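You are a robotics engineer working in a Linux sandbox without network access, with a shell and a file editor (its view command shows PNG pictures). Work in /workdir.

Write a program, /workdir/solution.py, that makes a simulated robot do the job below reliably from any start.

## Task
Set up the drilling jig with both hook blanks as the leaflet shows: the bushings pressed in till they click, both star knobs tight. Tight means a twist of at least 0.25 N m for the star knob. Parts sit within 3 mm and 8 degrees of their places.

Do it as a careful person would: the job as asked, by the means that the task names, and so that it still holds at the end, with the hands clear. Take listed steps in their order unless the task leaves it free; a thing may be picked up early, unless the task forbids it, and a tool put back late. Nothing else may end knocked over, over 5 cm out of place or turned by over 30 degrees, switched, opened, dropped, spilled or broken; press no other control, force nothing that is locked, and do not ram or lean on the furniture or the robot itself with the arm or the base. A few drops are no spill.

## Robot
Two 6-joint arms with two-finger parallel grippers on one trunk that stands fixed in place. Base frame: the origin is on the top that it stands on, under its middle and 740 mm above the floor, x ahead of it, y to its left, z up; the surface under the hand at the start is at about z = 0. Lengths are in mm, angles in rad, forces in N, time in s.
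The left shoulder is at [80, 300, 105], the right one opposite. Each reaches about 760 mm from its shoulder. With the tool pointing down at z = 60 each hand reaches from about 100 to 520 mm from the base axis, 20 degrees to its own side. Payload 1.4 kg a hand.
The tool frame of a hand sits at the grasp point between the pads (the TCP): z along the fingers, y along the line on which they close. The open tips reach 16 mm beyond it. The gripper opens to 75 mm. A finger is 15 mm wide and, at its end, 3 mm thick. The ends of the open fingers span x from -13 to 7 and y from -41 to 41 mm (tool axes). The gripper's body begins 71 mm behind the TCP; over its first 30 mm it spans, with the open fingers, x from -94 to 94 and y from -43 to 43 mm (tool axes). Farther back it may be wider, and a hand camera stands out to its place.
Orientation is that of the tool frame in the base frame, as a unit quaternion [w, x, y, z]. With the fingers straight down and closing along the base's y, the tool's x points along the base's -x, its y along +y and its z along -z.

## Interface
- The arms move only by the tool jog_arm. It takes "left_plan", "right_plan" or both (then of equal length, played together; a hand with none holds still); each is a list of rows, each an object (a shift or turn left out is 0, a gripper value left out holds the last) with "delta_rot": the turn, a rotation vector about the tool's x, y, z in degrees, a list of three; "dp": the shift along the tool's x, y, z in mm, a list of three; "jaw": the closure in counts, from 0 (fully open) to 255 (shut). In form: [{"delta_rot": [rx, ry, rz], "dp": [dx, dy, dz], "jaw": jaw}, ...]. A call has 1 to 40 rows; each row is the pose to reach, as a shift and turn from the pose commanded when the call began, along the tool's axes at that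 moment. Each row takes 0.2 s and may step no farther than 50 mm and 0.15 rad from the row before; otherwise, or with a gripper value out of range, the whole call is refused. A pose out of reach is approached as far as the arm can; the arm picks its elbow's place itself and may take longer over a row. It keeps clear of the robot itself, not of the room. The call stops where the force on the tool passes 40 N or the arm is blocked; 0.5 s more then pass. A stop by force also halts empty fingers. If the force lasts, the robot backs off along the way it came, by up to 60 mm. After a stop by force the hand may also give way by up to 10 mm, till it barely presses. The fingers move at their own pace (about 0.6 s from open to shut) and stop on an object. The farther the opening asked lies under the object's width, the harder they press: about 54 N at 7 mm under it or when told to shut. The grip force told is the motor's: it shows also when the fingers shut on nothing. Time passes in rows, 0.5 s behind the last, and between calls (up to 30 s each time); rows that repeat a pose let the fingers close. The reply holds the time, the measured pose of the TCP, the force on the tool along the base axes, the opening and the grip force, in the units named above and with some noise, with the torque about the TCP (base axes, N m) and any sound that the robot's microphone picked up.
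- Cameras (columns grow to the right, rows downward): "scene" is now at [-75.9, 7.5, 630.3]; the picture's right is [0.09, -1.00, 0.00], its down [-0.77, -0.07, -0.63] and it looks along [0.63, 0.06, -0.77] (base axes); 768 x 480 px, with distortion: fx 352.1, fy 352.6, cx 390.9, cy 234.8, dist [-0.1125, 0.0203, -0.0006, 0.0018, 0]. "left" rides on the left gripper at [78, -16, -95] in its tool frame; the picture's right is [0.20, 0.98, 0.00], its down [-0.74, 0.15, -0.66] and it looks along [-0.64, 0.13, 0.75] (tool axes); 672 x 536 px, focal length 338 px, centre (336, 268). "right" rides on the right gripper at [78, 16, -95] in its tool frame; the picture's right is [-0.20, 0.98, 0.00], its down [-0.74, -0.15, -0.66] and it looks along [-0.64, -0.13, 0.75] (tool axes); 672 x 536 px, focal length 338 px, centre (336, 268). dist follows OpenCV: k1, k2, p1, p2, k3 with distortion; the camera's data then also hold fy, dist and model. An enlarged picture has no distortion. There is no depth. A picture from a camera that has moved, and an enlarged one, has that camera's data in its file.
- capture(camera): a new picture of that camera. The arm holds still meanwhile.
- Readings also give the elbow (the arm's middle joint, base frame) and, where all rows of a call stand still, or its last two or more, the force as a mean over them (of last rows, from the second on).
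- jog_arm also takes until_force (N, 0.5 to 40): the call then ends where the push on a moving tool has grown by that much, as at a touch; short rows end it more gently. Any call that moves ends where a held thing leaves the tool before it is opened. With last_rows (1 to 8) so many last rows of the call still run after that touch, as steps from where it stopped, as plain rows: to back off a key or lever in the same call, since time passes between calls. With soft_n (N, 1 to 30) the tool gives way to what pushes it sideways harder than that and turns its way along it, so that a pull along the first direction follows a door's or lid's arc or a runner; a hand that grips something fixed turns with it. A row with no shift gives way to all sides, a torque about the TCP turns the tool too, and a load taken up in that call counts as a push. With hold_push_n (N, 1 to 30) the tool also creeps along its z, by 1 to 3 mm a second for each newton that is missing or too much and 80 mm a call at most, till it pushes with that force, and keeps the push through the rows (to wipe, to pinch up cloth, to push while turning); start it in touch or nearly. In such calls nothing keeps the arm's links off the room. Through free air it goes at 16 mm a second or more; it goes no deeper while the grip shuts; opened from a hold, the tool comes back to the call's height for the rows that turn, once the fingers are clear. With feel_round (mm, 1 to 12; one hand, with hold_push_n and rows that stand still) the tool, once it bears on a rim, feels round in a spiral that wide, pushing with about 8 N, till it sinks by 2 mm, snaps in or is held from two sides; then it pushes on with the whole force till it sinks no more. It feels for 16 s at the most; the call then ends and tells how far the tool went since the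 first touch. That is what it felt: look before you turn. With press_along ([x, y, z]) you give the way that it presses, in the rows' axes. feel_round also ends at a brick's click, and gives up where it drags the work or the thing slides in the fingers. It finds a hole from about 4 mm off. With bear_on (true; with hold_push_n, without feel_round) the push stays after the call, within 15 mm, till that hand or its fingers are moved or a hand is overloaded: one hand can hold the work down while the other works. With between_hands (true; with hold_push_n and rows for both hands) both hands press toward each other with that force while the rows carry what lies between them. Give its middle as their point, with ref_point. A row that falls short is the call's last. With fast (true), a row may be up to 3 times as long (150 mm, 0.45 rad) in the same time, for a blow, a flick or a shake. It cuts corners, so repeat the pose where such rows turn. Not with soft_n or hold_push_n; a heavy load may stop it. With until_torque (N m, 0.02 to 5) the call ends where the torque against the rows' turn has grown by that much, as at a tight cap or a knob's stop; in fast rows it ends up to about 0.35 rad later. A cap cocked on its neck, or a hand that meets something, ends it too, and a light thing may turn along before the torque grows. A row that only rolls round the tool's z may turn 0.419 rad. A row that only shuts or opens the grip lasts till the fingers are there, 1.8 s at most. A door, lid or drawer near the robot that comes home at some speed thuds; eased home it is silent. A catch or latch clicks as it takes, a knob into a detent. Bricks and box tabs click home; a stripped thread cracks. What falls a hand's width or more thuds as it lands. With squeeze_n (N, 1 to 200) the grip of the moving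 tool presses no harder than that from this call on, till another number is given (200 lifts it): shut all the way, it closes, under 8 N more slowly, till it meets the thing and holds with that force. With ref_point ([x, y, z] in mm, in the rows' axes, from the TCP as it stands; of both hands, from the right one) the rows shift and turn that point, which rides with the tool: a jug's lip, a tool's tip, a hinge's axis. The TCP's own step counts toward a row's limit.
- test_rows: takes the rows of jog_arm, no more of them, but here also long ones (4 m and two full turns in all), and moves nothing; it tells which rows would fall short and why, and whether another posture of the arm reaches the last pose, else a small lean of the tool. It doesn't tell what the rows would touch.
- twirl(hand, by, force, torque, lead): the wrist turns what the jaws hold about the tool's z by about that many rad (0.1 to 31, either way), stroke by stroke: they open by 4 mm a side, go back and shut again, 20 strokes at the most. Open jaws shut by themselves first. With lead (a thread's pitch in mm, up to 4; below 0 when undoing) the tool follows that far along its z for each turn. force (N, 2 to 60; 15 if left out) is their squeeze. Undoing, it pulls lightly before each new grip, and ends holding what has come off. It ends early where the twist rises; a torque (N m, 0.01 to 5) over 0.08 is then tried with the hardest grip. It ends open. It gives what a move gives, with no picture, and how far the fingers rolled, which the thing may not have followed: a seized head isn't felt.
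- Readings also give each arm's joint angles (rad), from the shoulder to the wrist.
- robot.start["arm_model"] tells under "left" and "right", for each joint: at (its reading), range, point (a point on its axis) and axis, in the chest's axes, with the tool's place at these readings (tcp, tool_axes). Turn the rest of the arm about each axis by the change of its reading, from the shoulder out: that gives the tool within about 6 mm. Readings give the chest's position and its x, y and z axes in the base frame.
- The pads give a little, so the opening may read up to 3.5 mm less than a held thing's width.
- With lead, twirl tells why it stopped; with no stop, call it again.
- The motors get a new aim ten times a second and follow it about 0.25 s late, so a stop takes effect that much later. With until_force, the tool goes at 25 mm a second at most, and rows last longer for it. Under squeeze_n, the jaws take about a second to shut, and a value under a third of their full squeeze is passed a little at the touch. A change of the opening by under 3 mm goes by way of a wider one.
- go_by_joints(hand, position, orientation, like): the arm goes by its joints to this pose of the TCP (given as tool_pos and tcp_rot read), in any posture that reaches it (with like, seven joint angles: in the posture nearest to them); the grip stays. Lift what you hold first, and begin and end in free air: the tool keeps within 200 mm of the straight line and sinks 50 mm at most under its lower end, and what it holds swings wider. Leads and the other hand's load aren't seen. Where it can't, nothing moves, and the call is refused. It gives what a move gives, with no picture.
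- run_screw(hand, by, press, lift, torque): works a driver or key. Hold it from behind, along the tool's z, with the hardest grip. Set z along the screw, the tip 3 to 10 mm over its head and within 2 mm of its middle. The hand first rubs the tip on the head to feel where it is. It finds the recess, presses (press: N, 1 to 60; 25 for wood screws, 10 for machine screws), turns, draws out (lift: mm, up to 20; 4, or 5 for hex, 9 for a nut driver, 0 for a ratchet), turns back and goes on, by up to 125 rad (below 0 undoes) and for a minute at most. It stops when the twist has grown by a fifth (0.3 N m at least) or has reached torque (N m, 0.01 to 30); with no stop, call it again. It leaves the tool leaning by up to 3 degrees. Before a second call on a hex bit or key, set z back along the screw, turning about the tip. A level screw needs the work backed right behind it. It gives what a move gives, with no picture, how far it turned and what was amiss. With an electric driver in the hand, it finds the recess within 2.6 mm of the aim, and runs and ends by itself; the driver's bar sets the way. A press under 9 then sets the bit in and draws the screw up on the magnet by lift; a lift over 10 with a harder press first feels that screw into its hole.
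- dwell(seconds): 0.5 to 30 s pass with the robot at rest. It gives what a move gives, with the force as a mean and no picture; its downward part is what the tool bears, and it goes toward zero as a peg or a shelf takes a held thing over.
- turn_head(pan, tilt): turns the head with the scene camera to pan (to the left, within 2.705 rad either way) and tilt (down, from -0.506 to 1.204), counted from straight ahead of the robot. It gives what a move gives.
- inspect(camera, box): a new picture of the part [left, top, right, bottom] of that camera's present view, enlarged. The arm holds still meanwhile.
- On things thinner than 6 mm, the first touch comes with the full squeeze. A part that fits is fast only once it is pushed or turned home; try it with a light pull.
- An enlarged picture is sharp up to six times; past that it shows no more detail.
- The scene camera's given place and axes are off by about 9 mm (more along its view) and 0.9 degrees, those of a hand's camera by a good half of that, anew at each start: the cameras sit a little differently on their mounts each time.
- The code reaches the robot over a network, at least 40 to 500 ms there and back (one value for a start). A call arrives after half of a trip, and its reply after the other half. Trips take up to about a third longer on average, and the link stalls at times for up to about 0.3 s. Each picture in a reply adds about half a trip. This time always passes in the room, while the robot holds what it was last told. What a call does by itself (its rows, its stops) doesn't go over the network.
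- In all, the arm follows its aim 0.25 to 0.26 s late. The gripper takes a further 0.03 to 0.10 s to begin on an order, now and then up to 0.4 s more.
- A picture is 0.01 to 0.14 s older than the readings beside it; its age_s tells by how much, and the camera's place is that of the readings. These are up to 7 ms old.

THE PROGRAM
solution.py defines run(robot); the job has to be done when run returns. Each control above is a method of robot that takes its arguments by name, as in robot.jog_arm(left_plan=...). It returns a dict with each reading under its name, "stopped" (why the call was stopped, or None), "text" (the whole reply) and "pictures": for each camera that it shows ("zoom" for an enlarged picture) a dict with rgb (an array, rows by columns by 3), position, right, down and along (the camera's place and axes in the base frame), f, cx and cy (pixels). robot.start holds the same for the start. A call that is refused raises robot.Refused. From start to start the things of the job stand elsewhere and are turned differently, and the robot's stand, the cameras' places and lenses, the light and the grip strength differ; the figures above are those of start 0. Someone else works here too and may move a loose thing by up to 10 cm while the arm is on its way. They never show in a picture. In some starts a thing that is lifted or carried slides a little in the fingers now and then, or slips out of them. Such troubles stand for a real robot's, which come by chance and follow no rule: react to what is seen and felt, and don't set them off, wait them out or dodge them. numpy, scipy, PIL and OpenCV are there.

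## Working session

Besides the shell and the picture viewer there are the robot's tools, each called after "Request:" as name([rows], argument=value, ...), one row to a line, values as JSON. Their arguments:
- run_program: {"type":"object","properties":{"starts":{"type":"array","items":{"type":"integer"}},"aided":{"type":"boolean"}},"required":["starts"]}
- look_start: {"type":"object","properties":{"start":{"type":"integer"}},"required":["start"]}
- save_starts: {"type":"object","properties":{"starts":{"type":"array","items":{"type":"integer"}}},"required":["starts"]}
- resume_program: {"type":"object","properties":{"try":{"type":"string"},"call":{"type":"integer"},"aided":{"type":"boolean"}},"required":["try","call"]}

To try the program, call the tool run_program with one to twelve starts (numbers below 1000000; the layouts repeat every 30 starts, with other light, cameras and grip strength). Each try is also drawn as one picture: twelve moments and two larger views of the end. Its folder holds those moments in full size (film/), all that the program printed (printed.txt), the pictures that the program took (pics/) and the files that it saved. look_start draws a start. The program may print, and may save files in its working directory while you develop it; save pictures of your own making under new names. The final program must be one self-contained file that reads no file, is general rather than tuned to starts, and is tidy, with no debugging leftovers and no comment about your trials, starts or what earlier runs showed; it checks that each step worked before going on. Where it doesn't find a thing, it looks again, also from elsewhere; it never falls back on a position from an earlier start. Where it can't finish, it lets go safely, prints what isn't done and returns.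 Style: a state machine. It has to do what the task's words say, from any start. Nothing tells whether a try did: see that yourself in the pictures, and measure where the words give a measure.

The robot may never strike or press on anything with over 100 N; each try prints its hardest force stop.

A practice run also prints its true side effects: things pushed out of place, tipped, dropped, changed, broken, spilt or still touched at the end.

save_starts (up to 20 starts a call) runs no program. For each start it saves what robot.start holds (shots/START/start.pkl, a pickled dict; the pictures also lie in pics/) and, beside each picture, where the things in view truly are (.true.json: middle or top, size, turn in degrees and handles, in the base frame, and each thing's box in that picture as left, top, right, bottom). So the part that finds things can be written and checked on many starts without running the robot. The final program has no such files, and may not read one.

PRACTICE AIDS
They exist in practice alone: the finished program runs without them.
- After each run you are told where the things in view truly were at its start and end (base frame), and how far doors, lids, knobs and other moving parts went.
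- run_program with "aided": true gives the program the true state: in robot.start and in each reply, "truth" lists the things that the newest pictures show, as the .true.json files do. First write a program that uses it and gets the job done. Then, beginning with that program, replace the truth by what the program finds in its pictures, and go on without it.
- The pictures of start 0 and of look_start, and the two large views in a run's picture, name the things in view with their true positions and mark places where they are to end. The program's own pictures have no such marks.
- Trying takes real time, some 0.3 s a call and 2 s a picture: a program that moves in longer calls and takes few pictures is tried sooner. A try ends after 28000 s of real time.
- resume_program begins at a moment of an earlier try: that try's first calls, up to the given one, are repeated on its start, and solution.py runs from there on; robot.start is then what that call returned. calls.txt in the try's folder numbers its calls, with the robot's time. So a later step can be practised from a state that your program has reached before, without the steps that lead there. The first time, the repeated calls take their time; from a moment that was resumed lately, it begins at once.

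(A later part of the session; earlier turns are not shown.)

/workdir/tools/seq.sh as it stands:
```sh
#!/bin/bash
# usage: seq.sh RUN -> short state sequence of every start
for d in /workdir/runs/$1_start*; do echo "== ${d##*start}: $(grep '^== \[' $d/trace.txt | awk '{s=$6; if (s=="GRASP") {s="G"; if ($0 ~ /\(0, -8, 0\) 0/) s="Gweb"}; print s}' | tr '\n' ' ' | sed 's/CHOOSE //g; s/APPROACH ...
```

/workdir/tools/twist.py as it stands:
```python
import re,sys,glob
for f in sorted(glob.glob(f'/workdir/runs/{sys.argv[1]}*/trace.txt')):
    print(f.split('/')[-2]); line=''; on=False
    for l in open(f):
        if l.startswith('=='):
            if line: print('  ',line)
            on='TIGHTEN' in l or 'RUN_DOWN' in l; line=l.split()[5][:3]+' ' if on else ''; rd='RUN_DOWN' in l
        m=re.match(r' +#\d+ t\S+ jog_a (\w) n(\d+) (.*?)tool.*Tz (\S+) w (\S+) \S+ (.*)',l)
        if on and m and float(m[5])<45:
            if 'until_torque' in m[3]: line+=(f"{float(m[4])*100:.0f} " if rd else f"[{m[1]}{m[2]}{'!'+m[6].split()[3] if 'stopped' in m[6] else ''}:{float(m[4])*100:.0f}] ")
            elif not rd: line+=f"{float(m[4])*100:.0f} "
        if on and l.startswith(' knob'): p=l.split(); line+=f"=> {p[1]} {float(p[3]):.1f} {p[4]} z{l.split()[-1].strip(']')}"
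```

Request:
run_program(starts=[334,335,337,338,341,342,345,347,349,350,352,353])

```text
start 334: the program ran to its end; ended at 978 s after 431 calls; force stops 0; side effects: none; picture: runs/041_start334/film.png
truly, at the start (base frame, mm): red nest plate middle [358.0, 248.0, 23.0], turned 0.0 degrees; guide bar middle [358.0, -132.0, 24.0], turned 0.0 degrees; hook blank middle [292.0, 412.0, 16.0], turned 25.0 degrees; hook blank middle [412.0, 364.0, 21.0], turned -68.0 degrees; drill bushing middle [287.0, -279.0, 20.0], turned 34.0 degrees; star knob middle [439.0, -188.0, 24.0], turned -145.0 degrees; drill bushing middle [303.0, -322.0, 9.0], turned -136.0 degrees; star knob middle [344.0, -248.0, 24.0], turned -8.0 degrees; jig base middle [373.0, 48.0, 41.0], turned -90.0 degrees; jig build board middle [358.0, 48.0, 11.0], turned -90.0 degrees; drilling jig leaflet middle [630.0, -41.0, 133.0], turned -91.0 degrees
truly, at the end (base frame, mm): red nest plate middle [376.0, 50.0, 33.0], turned -91.0 degrees; guide bar middle [368.0, 50.0, 53.0], turned 89.0 degrees; hook blank middle [376.0, 93.0, 38.0], turned -91.0 degrees; hook blank middle [375.0, 7.0, 38.0], turned -91.0 degrees; drill bushing middle [368.0, 7.0, 58.0], turned 77.0 degrees; star knob middle [369.0, 147.0, 70.0], turned -110.0 degrees; drill bushing middle [369.0, 93.0, 58.0], turned 176.0 degrees; star knob middle [367.0, -49.0, 70.0], turned -22.0 degrees
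The jig is set up.

start 335: the program ran to its end; ended at 953 s after 419 calls; force stops 0; side effects: none; picture: runs/041_start335/film.png
truly, at the start (base frame, mm): red nest plate middle [358.0, 148.0, 23.0], turned 0.0 degrees; guide bar middle [358.0, -232.0, 24.0], turned 0.0 degrees; hook blank middle [208.0, 246.0, 17.0], turned -155.0 degrees; hook blank middle [393.0, 237.0, 21.0], turned -96.0 degrees; drill bushing middle [262.0, -84.0, 20.0], turned -53.0 degrees; star knob middle [253.0, -304.0, 24.0], turned -144.0 degrees; drill bushing middle [516.0, -339.0, 9.0], turned -13.0 degrees; star knob middle [450.0, -293.0, 24.0], turned 175.0 degrees; jig base middle [373.0, -52.0, 41.0], turned -90.0 degrees; jig build board middle [358.0, -52.0, 11.0], turned -90.0 degrees; drilling jig leaflet middle [612.0, 8.0, 133.0], turned -87.0 degrees
truly, at the end (base frame, mm): red nest plate middle [376.0, -51.0, 33.0], turned -91.0 degrees; guide bar middle [368.0, -51.0, 53.0], turned 89.0 degrees; hook blank middle [376.0, -8.0, 38.0], turned -90.0 degrees; hook blank middle [375.0, -94.0, 38.0], turned -91.0 degrees; drill bushing middle [367.0, -94.0, 58.0], turned 16.0 degrees; star knob middle [367.0, -150.0, 70.0], turned -39.0 degrees; drill bushing middle [369.0, -8.0, 58.0], turned 30.0 degrees; star knob middle [369.0, 46.0, 70.0], turned -126.0 degrees
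The jig is set up.

start 337: the program ran to its end; ended at 910 s after 430 calls; force stops 0; side effects: none; picture: runs/041_start337/film.png
truly, at the start (base frame, mm): red nest plate middle [308.0, 98.0, 23.0], turned 0.0 degrees; guide bar middle [308.0, -282.0, 24.0], turned 0.0 degrees; hook blank middle [350.0, 266.0, 10.0], turned 145.0 degrees; hook blank middle [441.0, 199.0, 21.0], turned -103.0 degrees; star knob middle [187.0, -189.0, 24.0], turned 127.0 degrees; drill bushing middle [430.0, -36.0, 20.0], turned -166.0 degrees; star knob middle [280.0, -378.0, 24.0], turned 156.0 degrees; drilling jig leaflet middle [569.0, -140.0, 133.0], turned -92.0 degrees; jig base middle [323.0, -102.0, 41.0], turned -90.0 degrees; jig build board middle [308.0, -102.0, 11.0], turned -90.0 degrees
truly, at the end (base frame, mm): red nest plate middle [325.0, -101.0, 33.0], turned -91.0 degrees; guide bar middle [318.0, -102.0, 53.0], turned 89.0 degrees; hook blank middle [326.0, -59.0, 38.0], turned -91.0 degrees; hook blank middle [325.0, -144.0, 38.0], turned -91.0 degrees; drill bushing middle [318.0, -59.0, 58.0], turned 94.0 degrees; star knob middle [319.0, -4.0, 70.0], turned 131.0 degrees; drill bushing middle [317.0, -145.0, 58.0], turned 166.0 degrees; star knob middle [316.0, -200.0, 70.0], turned -157.0 degrees
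The jig is set up.

start 338: the program ran to its end; ended at 1021 s after 450 calls; force stops 0; side effects: none; picture: runs/041_start338/film.png
truly, at the start (base frame, mm): red nest plate middle [358.0, 248.0, 23.0], turned 0.0 degrees; guide bar middle [358.0, -132.0, 24.0], turned 0.0 degrees; hook blank middle [234.0, 337.0, 21.0], turned -18.0 degrees; hook blank middle [342.0, 359.0, 21.0], turned -129.0 degrees; drill bushing middle [259.0, -257.0, 20.0], turned 53.0 degrees; star knob middle [325.0, -287.0, 24.0], turned -103.0 degrees; drill bushing middle [200.0, -232.0, 9.0], turned 67.0 degrees; star knob middle [212.0, -45.0, 13.0], turned 136.0 degrees; jig base middle [373.0, 48.0, 41.0], turned -90.0 degrees; jig build board middle [358.0, 48.0, 11.0], turned -90.0 degrees; drilling jig leaflet middle [624.0, 65.0, 133.0], turned -91.0 degrees
truly, at the end (base frame, mm): red nest plate middle [376.0, 49.0, 33.0], turned -91.0 degrees; guide bar middle [368.0, 49.0, 53.0], turned 89.0 degrees; hook blank middle [375.0, 6.0, 38.0], turned -91.0 degrees; hook blank middle [376.0, 92.0, 38.0], turned -91.0 degrees; drill bushing middle [369.0, 92.0, 58.0], turned 161.0 degrees; star knob middle [366.0, -50.0, 70.0], turned -76.0 degrees; drill bushing middle [368.0, 6.0, 58.0], turned -144.0 degrees; star knob middle [369.0, 146.0, 70.0], turned 108.0 degrees
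carry: the right arm was stopped: stopped in row 9 (right hand): the held thing left the tool; the commanded p / The jig is set up.

start 341: the program ran to its end; ended at 803 s after 389 calls; force stops 0; side effects: none; picture: runs/041_start341/film.png
truly, at the start (base frame, mm): red nest plate middle [308.0, 98.0, 23.0], turned 0.0 degrees; guide bar middle [308.0, -282.0, 24.0], turned 0.0 degrees; hook blank middle [378.0, 277.0, 10.0], turned -72.0 degrees; hook blank middle [178.0, 1.0, 21.0], turned 135.0 degrees; star knob middle [393.0, -385.0, 24.0], turned 76.0 degrees; drill bushing middle [429.0, -125.0, 20.0], turned -133.0 degrees; star knob middle [336.0, -482.0, 13.0], turned -88.0 degrees; jig base middle [323.0, -102.0, 41.0], turned -90.0 degrees; jig build board middle [308.0, -102.0, 11.0], turned -90.0 degrees; drilling jig leaflet middle [561.0, -101.0, 133.0], turned -92.0 degrees
truly, at the end (base frame, mm): red nest plate middle [325.0, -101.0, 33.0], turned -91.0 degrees; guide bar middle [318.0, -102.0, 53.0], turned 89.0 degrees; hook blank middle [326.0, -58.0, 38.0], turned -91.0 degrees; hook blank middle [325.0, -144.0, 38.0], turned -90.0 degrees; drill bushing middle [318.0, -59.0, 58.0], turned -74.0 degrees; star knob middle [319.0, -3.0, 70.0], turned 125.0 degrees; drill bushing middle [317.0, -145.0, 58.0], turned 132.0 degrees; star knob middle [316.0, -199.0, 70.0], turned -77.0 degrees
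The jig is set up.

start 342: the program ran to its end; ended at 843 s after 393 calls; force stops 0; side effects: none; picture: runs/041_start342/film.png
truly, at the start (base frame, mm): red nest plate middle [358.0, 348.0, 23.0], turned 0.0 degrees; guide bar middle [358.0, -32.0, 24.0], turned 0.0 degrees; hook blank middle [239.0, 260.0, 21.0], turned -33.0 degrees; hook blank middle [395.0, 484.0, 21.0], turned -62.0 degrees; drill bushing middle [203.0, -155.0, 9.0], turned -171.0 degrees; star knob middle [260.0, 68.0, 24.0], turned -131.0 degrees; drill bushing middle [316.0, -148.0, 20.0], turned -144.0 degrees; star knob middle [337.0, -246.0, 13.0], turned -158.0 degrees; jig base middle [373.0, 148.0, 41.0], turned -90.0 degrees; jig build board middle [358.0, 148.0, 11.0], turned -90.0 degrees; drilling jig leaflet middle [615.0, 162.0, 133.0], turned -91.0 degrees
truly, at the end (base frame, mm): red nest plate middle [376.0, 149.0, 33.0], turned -90.0 degrees; guide bar middle [368.0, 149.0, 53.0], turned -91.0 degrees; hook blank middle [376.0, 106.0, 38.0], turned -91.0 degrees; hook blank middle [376.0, 192.0, 38.0], turned -91.0 degrees; drill bushing middle [367.0, 106.0, 58.0], turned 23.0 degrees; star knob middle [369.0, 246.0, 70.0], turned -1.0 degrees; drill bushing middle [369.0, 192.0, 58.0], turned 109.0 degrees; star knob middle [367.0, 50.0, 70.0], turned -148.0 degrees
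The jig is set up.

start 345: the program ran to its end; ended at 878 s after 419 calls; force stops 0; side effects: none; picture: runs/041_start345/film.png
truly, at the start (base frame, mm): red nest plate middle [308.0, 198.0, 23.0], turned 0.0 degrees; guide bar middle [308.0, -182.0, 24.0], turned 0.0 degrees; hook blank middle [479.0, 259.0, 10.0], turned -19.0 degrees; hook blank middle [279.0, 280.0, 21.0], turned -141.0 degrees; drill bushing middle [435.0, -82.0, 20.0], turned 103.0 degrees; star knob middle [207.0, -46.0, 24.0], turned 120.0 degrees; drill bushing middle [449.0, -262.0, 9.0], turned 117.0 degrees; jig base middle [323.0, -2.0, 41.0], turned -90.0 degrees; jig build board middle [308.0, -2.0, 11.0], turned -90.0 degrees; drilling jig leaflet middle [580.0, -14.0, 133.0], turned -90.0 degrees
truly, at the end (base frame, mm): red nest plate middle [326.0, -1.0, 33.0], turned -91.0 degrees; guide bar middle [318.0, -1.0, 53.0], turned 89.0 degrees; hook blank middle [326.0, -43.0, 38.0], turned -91.0 degrees; hook blank middle [326.0, 43.0, 38.0], turned -91.0 degrees; drill bushing middle [317.0, -44.0, 58.0], turned 90.0 degrees; star knob middle [319.0, 97.0, 70.0], turned 71.0 degrees; drill bushing middle [319.0, 42.0, 58.0], turned -64.0 degrees; star knob middle [317.0, -99.0, 70.0], turned 63.0 degrees
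The jig is set up.

start 347: the program ran to its end; ended at 1097 s after 501 calls; force stops 0; side effects: none; picture: runs/041_start347/film.png
truly, at the start (base frame, mm): red nest plate middle [358.0, 248.0, 23.0], turned 0.0 degrees; guide bar middle [358.0, -132.0, 24.0], turned 0.0 degrees; hook blank middle [473.0, 428.0, 10.0], turned -45.0 degrees; hook blank middle [262.0, 407.0, 16.0], turned -169.0 degrees; drill bushing middle [209.0, -173.0, 9.0], turned -56.0 degrees; star knob middle [204.0, -282.0, 13.0], turned -81.0 degrees; drill bushing middle [211.0, -116.0, 9.0], turned -7.0 degrees; star knob middle [275.0, -337.0, 13.0], turned -133.0 degrees; jig base middle [373.0, 48.0, 41.0], turned -90.0 degrees; jig build board middle [358.0, 48.0, 11.0], turned -90.0 degrees; drilling jig leaflet middle [620.0, 3.0, 133.0], turned -92.0 degrees
truly, at the end (base frame, mm): red nest plate middle [376.0, 49.0, 33.0], turned -91.0 degrees; guide bar middle [369.0, 49.0, 53.0], turned 89.0 degrees; hook blank middle [376.0, 93.0, 38.0], turned -91.0 degrees; hook blank middle [375.0, 6.0, 38.0], turned -91.0 degrees; drill bushing middle [368.0, 6.0, 58.0], turned 80.0 degrees; star knob middle [369.0, 146.0, 70.0], turned -1.0 degrees; drill bushing middle [369.0, 92.0, 58.0], turned -26.0 degrees; star knob middle [367.0, -50.0, 70.0], turned 169.0 degrees
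insert: the right knob does not go in from this grip / The jig is set up.

start 349: the program ran to its end; ended at 987 s after 419 calls; force stops 0; side effects: none; picture: runs/041_start349/film.png
truly, at the start (base frame, mm): red nest plate middle [358.0, 348.0, 23.0], turned 0.0 degrees; guide bar middle [358.0, -32.0, 24.0], turned 0.0 degrees; hook blank middle [187.0, 361.0, 10.0], turned 62.0 degrees; hook blank middle [418.0, 526.0, 10.0], turned 32.0 degrees; drill bushing middle [351.0, -224.0, 9.0], turned 72.0 degrees; star knob middle [405.0, -241.0, 13.0], turned 119.0 degrees; drill bushing middle [256.0, -101.0, 20.0], turned 168.0 degrees; star knob middle [501.0, -116.0, 13.0], turned -46.0 degrees; jig base middle [373.0, 148.0, 41.0], turned -90.0 degrees; jig build board middle [358.0, 148.0, 11.0], turned -90.0 degrees; drilling jig leaflet middle [608.0, 150.0, 133.0], turned -89.0 degrees
truly, at the end (base frame, mm): red nest plate middle [375.0, 149.0, 33.0], turned -91.0 degrees; guide bar middle [368.0, 148.0, 53.0], turned -91.0 degrees; hook blank middle [375.0, 106.0, 38.0], turned -91.0 degrees; hook blank middle [375.0, 192.0, 38.0], turned -90.0 degrees; drill bushing middle [367.0, 105.0, 58.0], turned 141.0 degrees; star knob middle [367.0, 51.0, 70.0], turned 128.0 degrees; drill bushing middle [368.0, 191.0, 58.0], turned -154.0 degrees; star knob middle [369.0, 247.0, 70.0], turned 54.0 degrees
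The jig is set up.

start 350: the program ran to its end; ended at 948 s after 451 calls; force stops 0; side effects: none; picture: runs/041_start350/film.png
truly, at the start (base frame, mm): red nest plate middle [358.0, 248.0, 23.0], turned 0.0 degrees; guide bar middle [358.0, -132.0, 24.0], turned 0.0 degrees; hook blank middle [219.0, 105.0, 18.0], turned -125.0 degrees; hook blank middle [264.0, 409.0, 17.0], turned 48.0 degrees; drill bushing middle [464.0, -70.0, 20.0], turned 142.0 degrees; star knob middle [259.0, -309.0, 13.0], turned -147.0 degrees; drill bushing middle [217.0, -189.0, 9.0], turned -81.0 degrees; star knob middle [385.0, -326.0, 19.0], turned -1.0 degrees; jig base middle [373.0, 48.0, 41.0], turned -90.0 degrees; jig build board middle [358.0, 48.0, 11.0], turned -90.0 degrees; drilling jig leaflet middle [625.0, 79.0, 133.0], turned -92.0 degrees
truly, at the end (base frame, mm): red nest plate middle [377.0, 49.0, 33.0], turned -91.0 degrees; guide bar middle [368.0, 48.0, 53.0], turned 89.0 degrees; hook blank middle [376.0, 7.0, 38.0], turned -91.0 degrees; hook blank middle [377.0, 92.0, 38.0], turned -91.0 degrees; drill bushing middle [368.0, 5.0, 58.0], turned 18.0 degrees; star knob middle [369.0, 147.0, 70.0], turned -19.0 degrees; drill bushing middle [369.0, 91.0, 58.0], turned 83.0 degrees; star knob middle [367.0, -49.0, 70.0], turned 66.0 degrees
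The jig is set up.

start 352: the program ran to its end; ended at 1009 s after 486 calls; force stops 0; side effects: none; picture: runs/041_start352/film.png
truly, at the start (base frame, mm): red nest plate middle [358.0, 248.0, 23.0], turned 0.0 degrees; guide bar middle [358.0, -132.0, 24.0], turned 0.0 degrees; hook blank middle [325.0, 336.0, 21.0], turned 102.0 degrees; hook blank middle [459.0, 327.0, 21.0], turned -21.0 degrees; drill bushing middle [194.0, -85.0, 9.0], turned 138.0 degrees; star knob middle [286.0, -335.0, 13.0], turned 51.0 degrees; drill bushing middle [360.0, -314.0, 8.0], turned 13.0 degrees; star knob middle [286.0, -211.0, 24.0], turned -164.0 degrees; jig base middle [373.0, 48.0, 41.0], turned -90.0 degrees; jig build board middle [358.0, 48.0, 11.0], turned -90.0 degrees; drilling jig leaflet middle [632.0, 63.0, 133.0], turned -89.0 degrees
truly, at the end (base frame, mm): red nest plate middle [376.0, 50.0, 33.0], turned -91.0 degrees; guide bar middle [369.0, 50.0, 53.0], turned 89.0 degrees; hook blank middle [375.0, 7.0, 38.0], turned -91.0 degrees; hook blank middle [376.0, 93.0, 38.0], turned -91.0 degrees; drill bushing middle [368.0, 7.0, 58.0], turned 163.0 degrees; star knob middle [367.0, -49.0, 70.0], turned 64.0 degrees; drill bushing middle [369.0, 93.0, 58.0], turned -117.0 degrees; star knob middle [369.0, 147.0, 70.0], turned -127.0 degrees
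carry: the right arm was stopped: stopped in row 8 (right hand): the held thing left the tool; the commanded p / The jig is set up.

start 353: the program ran to its end; ended at 900 s after 413 calls; force stops 0; side effects: none; picture: runs/041_start353/film.png
truly, at the start (base frame, mm): red nest plate middle [358.0, 248.0, 23.0], turned 0.0 degrees; guide bar middle [358.0, -132.0, 24.0], turned 0.0 degrees; hook blank middle [241.0, 330.0, 21.0], turned 122.0 degrees; hook blank middle [428.0, 366.0, 21.0], turned 92.0 degrees; drill bushing middle [295.0, -229.0, 20.0], turned -9.0 degrees; star knob middle [231.0, -278.0, 24.0], turned -136.0 degrees; drill bushing middle [473.0, -325.0, 9.0], turned -89.0 degrees; star knob middle [281.0, 47.0, 24.0], turned -91.0 degrees; jig base middle [373.0, 48.0, 41.0], turned -90.0 degrees; jig build board middle [358.0, 48.0, 11.0], turned -90.0 degrees; drilling jig leaflet middle [623.0, 109.0, 133.0], turned -92.0 degrees
truly, at the end (base frame, mm): red nest plate middle [375.0, 49.0, 33.0], turned -90.0 degrees; guide bar middle [368.0, 49.0, 53.0], turned 90.0 degrees; hook blank middle [375.0, 7.0, 38.0], turned -90.0 degrees; hook blank middle [376.0, 92.0, 38.0], turned -90.0 degrees; drill bushing middle [368.0, 6.0, 58.0], turned 123.0 degrees; star knob middle [367.0, -49.0, 70.0], turned -111.0 degrees; drill bushing middle [369.0, 92.0, 58.0], turned 170.0 degrees; star knob middle [369.0, 147.0, 70.0], turned 17.0 degrees
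The jig is set up.
```

```bash
cd /workdir && cp -r src /tmp/src_041 && python tools/twist.py 041; bash tools/seq.sh 041; ls runs/041_start334 runs/041_start334/film | head -40
```

```text
041_start334
   RUN 6 8 8 8 6 7 7 11 2 6 2 5 7 10 5 4 6 => left 32.3 False z71.82
   RUN 7 10 7 4 9 8 5 8 0 9 10 6 11 11 5 10 7 => right 32.2 False z71.32
   TIG 1 [r40:8] [r20:6] 1 [r40!13:3] 26 44 39 47 46 55 60 => right 4.8 True z71.17
   TIG 5 [l40:17] [l20:22] 1 [l40!16:4] 17 51 75 => left 4.8 True z
   TIG 7 [r40!3:-10] 18 41 66 => right 0.1 True z71.25
   TIG 
041_start335
   RUN 5 12 8 8 6 8 5 4 8 7 5 6 3 6 3 3 11 => left 32.2 False z72.66
   RUN 5 4 7 7 8 9 5 6 9 8 11 6 6 7 9 5 7 => right 32.2 False z71.58
   TIG -1 [r40:5] [r20:7] -7 [r40!11:-4] 18 35 42 47 52 47 52 53 58 => right 4.8 True z70.62
   TIG 0 [l40:15] [l18:13] -2 [l40!11:-1] 13 31 60 => left 4.3 True z71.01
   TIG 2 [r40!3:4] 28 53 85 => right 0.0 True z
   TIG 
041_start337
   RUN 3 8 6 7 4 8 12 7 6 6 8 9 7 5 3 5 7 => left 32.3 False z73.05
   RUN 5 10 7 7 8 8 9 4 5 6 3 10 5 7 5 4 4 => right 32.3 False z71.23
   TIG -2 [r40:10] [r20:16] 1 [r40!9:-6] 17 38 57 => right 4.5 True z
   TIG 2 [r40:13] [r18:12] -1 [r40!14:-9] 20 38 47 48 48 47 43 52 73 => left 4.8 True z
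   TIG 1 [r40!3:-3] 23 54 75 => right 0.0 True z70.84
   TIG 
041_start338
   RUN 6 3 10 7 7 8 10 9 5 12 7 8 7 8 6 9 12 => left 32.2 False z71.91
   RUN 8 10 7 3 8 9 10 3 4 6 7 6 3 6 9 10 8 => right 32.2 False z72.12
   TIG -6 [r40:1] [r18:9] -6 [r40!16:-18] 21 33 39 48 43 46 52 54 64 => right 4.8 True z70.76
   TIG -5 [l40:14] [l20:25] -7 [l40!6:1] 19 41 68 => left 4.2 True z70.96
   TIG 7 [r40!3:-7] 18 47 70 => right 0.0 True z71.39
   TIG 
041_start341
   RUN 8 9 7 6 6 7 5 7 4 8 5 2 6 6 3 6 5 => left 32.2 False z
   RUN 6 7 10 6 5 8 2 5 10 4 7 5 7 4 6 8 3 => right 32.2 False z71.87
   TIG 0 [r40:6] [r20:10] 3 [r40!12:-8] 23 43 41 52 55 54 59 => right 4.8 True z70.47
   TIG -1 [r40:16] [r18:24] -3 [r40!7:5] 27 52 84 => left 4.1 True z70.89
   TIG 4 [r40!3:-3] 9 52 85 => right 0.0 True z70.39
   TIG 
041_start342
   RUN 7 6 7 4 6 6 6 8 7 9 5 11 7 9 5 3 6 => left 32.2 False z71.59
   RUN 7 2 7 7 14 7 9 5 5 3 7 8 6 8 7 8 4 => right 32.2 False z73.29
   TIG -6 [l40:8] [l18:-2] -3 [l40!17:-30] 14 41 42 47 49 53 61 => right 4.9 True z70.67
   TIG 1 [l40:19] [l20:16] 0 [l40!4:10] 40 65 => left 4.1 True z71.23
   TIG 1 [l40!3:7] 28 50 79 => right 0.0 True z71.22
   TIG 
041_start345
   RUN 7 9 8 7 5 5 8 7 9 6 8 4 6 5 11 6 5 => left 32.2 False z
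   RUN 4 9 8 3 8 4 8 8 5 11 3 4 7 9 3 7 8 => right 32.2 False z72.26
   TIG 2 [r40:7] [r20:5] 3 [r40!32:-6] 13 39 49 45 52 51 51 52 59 => right 6.2 True z70.89
   TIG -4 [l40:13] [l18:21] -10 [l40!24:-1] 17 50 68 => left 5.2 True z71.35
   TIG 3 [r40!3:3] 30 68 => right 0.0 True z71.09
   TIG 
041_start347
   RUN 8 7 4 5 2 3 8 6 8 4 7 5 6 10 2 5 6 => left 32.2 False z73.78
   RUN 8 6 6 4 8 7 8 8 8 6 4 5 5 7 9 6 6 => right 32.3 False z71.23
   TIG 3 [r40:10] [r18:7] -5 [r40!36:-3] 13 33 42 40 42 48 48 53 60 => right 6.3 True z
   TIG 3 [l40:11] [l18:13] -5 [l40!21:5] 22 53 86 => left 5.0 True z70.86
   TIG 2 [r40!2:2] 31 56 => right 0.0 True z70.32
   TIG 
041_start349
   RUN 6 8 8 5 5 8 5 4 10 6 5 7 6 6 6 -1 3 => left 32.3 False z71.84
   RUN 7 8 11 4 9 8 8 10 4 6 4 6 7 5 5 5 -1 => right 32.2 False z72.08
   TIG 3 [l40:5] [l18:8] -3 [l40!18:-19] 3 33 48 38 52 56 => right 4.9 True z71.75
   TIG -3 [l40:12] [l20:26] 2 [l40!8:-1] 22 39 68 => left 4.2 True z72.51
   TIG 6 [l40!3:-18] 7 40 65 => right 0.0 True z72.23
   TIG 
041_start350
   RUN 9 10 5 5 5 8 8 10 7 5 4 7 9 9 9 4 5 => left 32.2 False z71.99
   RUN 9 4 8 11 4 3 7 5 4 7 6 9 9 5 8 9 9 => right 32.2 False z71.73
   TIG -3 [r40:3] [r18:11] 4 [r40!16:-16] 11 40 43 46 48 50 59 => right 4.8 True z71.09
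   TIG 10 [l40:14] [l20:17] 8 [l40!19:6] 34 59 => left 4.9 True z71.47
   TIG 6 [r40!3:-8] 17 47 85 => right 0.0 True z70.62
   TIG 
041_start352
   RUN 6 6 6 8 7 5 3 4 5 10 11 9 4 3 6 5 7 => left 32.2 False z71.85
   RUN 8 11 7 4 0 7 5 6 3 7 3 7 6 4 3 8 6 2 4 => right 32.2 False z71.51
   TIG -1 [r40:9] [r18:5] -4 [r40!16:-7] 19 36 39 55 49 46 53 50 58 => right 5.0 True z71.26
   TIG -4 [l40:17] [l20:26] 1 [l40!23:2] 31 50 92 => left 5.2 True z70.12
   TIG -5 [r40!3:-9] 12 34 68 => right 0.0 True z71.01
   TIG 
041_start353
   RUN 9 6 1 7 8 5 9 7 8 7 7 8 8 -4 5 -5 7 => left 32.2 False z71.35
   RUN 2 9 4 11 9 6 8 6 7 5 8 4 7 7 9 -4 6 => right 32.2 False z71.42
   TIG -5 [r40:2] [r20:9] 0 [r40!13:-7] 15 40 39 45 50 48 54 58 => right 4.8 True z
   TIG 4 [l40:15] [l18:17] 2 [l40!7:-5] 13 33 62 => left 4.1 True z70.78
   TIG 14 [r40!3:-10] 21 52 69 => right 0.0 True z71.06
   TIG 
== 334: ORIENTSAGCIIKAGCIKAGCIKAGCIKAGCIKAGCIKPRESSKAGCIKWAGCIKWTTTTFINISH 
== 335: ORIENTSAGCIKAGCDAGCIKAGAAGCIKAGCIKAGCIKAGCIKAGCIKWAGCIKWTTTTFINISH 
== 337: ORIENTSAGCIKAGCDAGCIKAGCIIKAGCIKAGCIKSEARCHAGCIKAGCIKWAGCIKWTTTTFINISH 
== 338: ORIENTSAGCIKAGCIKAGCIKAGCIKAGCIKAGCIKAGCIKWAGCRSAGCDAGCDAGCIKWTTTTFINISH 
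== 341: ORIENTSAGCIKAGCIKAGCIKAGCIKAGCIKAGCIKAGCIKWAGCIKWTTTTFINISH 
== 342: ORIENTSAGCIKAGCIKAGCIKAGCIKAGCIKAGCIKAGCIKWAGCIKWTTTTFINISH 
== 345: ORIENTSAGCIKAGCDAGCIKAGCIKAGCIKAGCIKAGCIKAGCIKWAGCIKWTTTTFINISH 
== 347: ORIENTSAGCIKAGCIKAGCDAGCIKAGCIKAGCIKAGCIKAGCIKWAGCIIIIRCDAAGCIKWTTTTFINISH 
== 349: ORIENTSAGCIKAGAGCIKAGCIKAGCIKAGCIKAGCIKAGCDAGCIKWAGCIKWTTTTFINISH 
== 350: ORIENTSAGCIIKAGCIKAGCIKAGCIKAGCIKPRESSKAAGCIKAGCIKWAGCDAAGCIKWTTTTFINISH 
== 352: ORIENTSAGCIKAGCIKEAGCIKAGCRSAGCIKAGCIKAGCIKPRESSKPRESSKPRESSKPRESSKAGCIKWAGCIKWTTTTFINISH 
== 353: ORIENTSAGCIKAGCIKAGCIKAGCIKAGCIKAAGCIKPRESSKAGCIKWAGCIKWTTTTFINISH 
runs/041_start334:
calls.txt
film
film.png
log.pkl
pics
printed.txt
solution.py
trace.txt

runs/041_start334/film:
00_0s.png
01_29s.png
02_95s.png
03_122s.png
04_163s.png
05_233s.png
06_299s.png
07_413s.png
08_522s.png
09_646s.png
10_889s.png
11_978s.png
```

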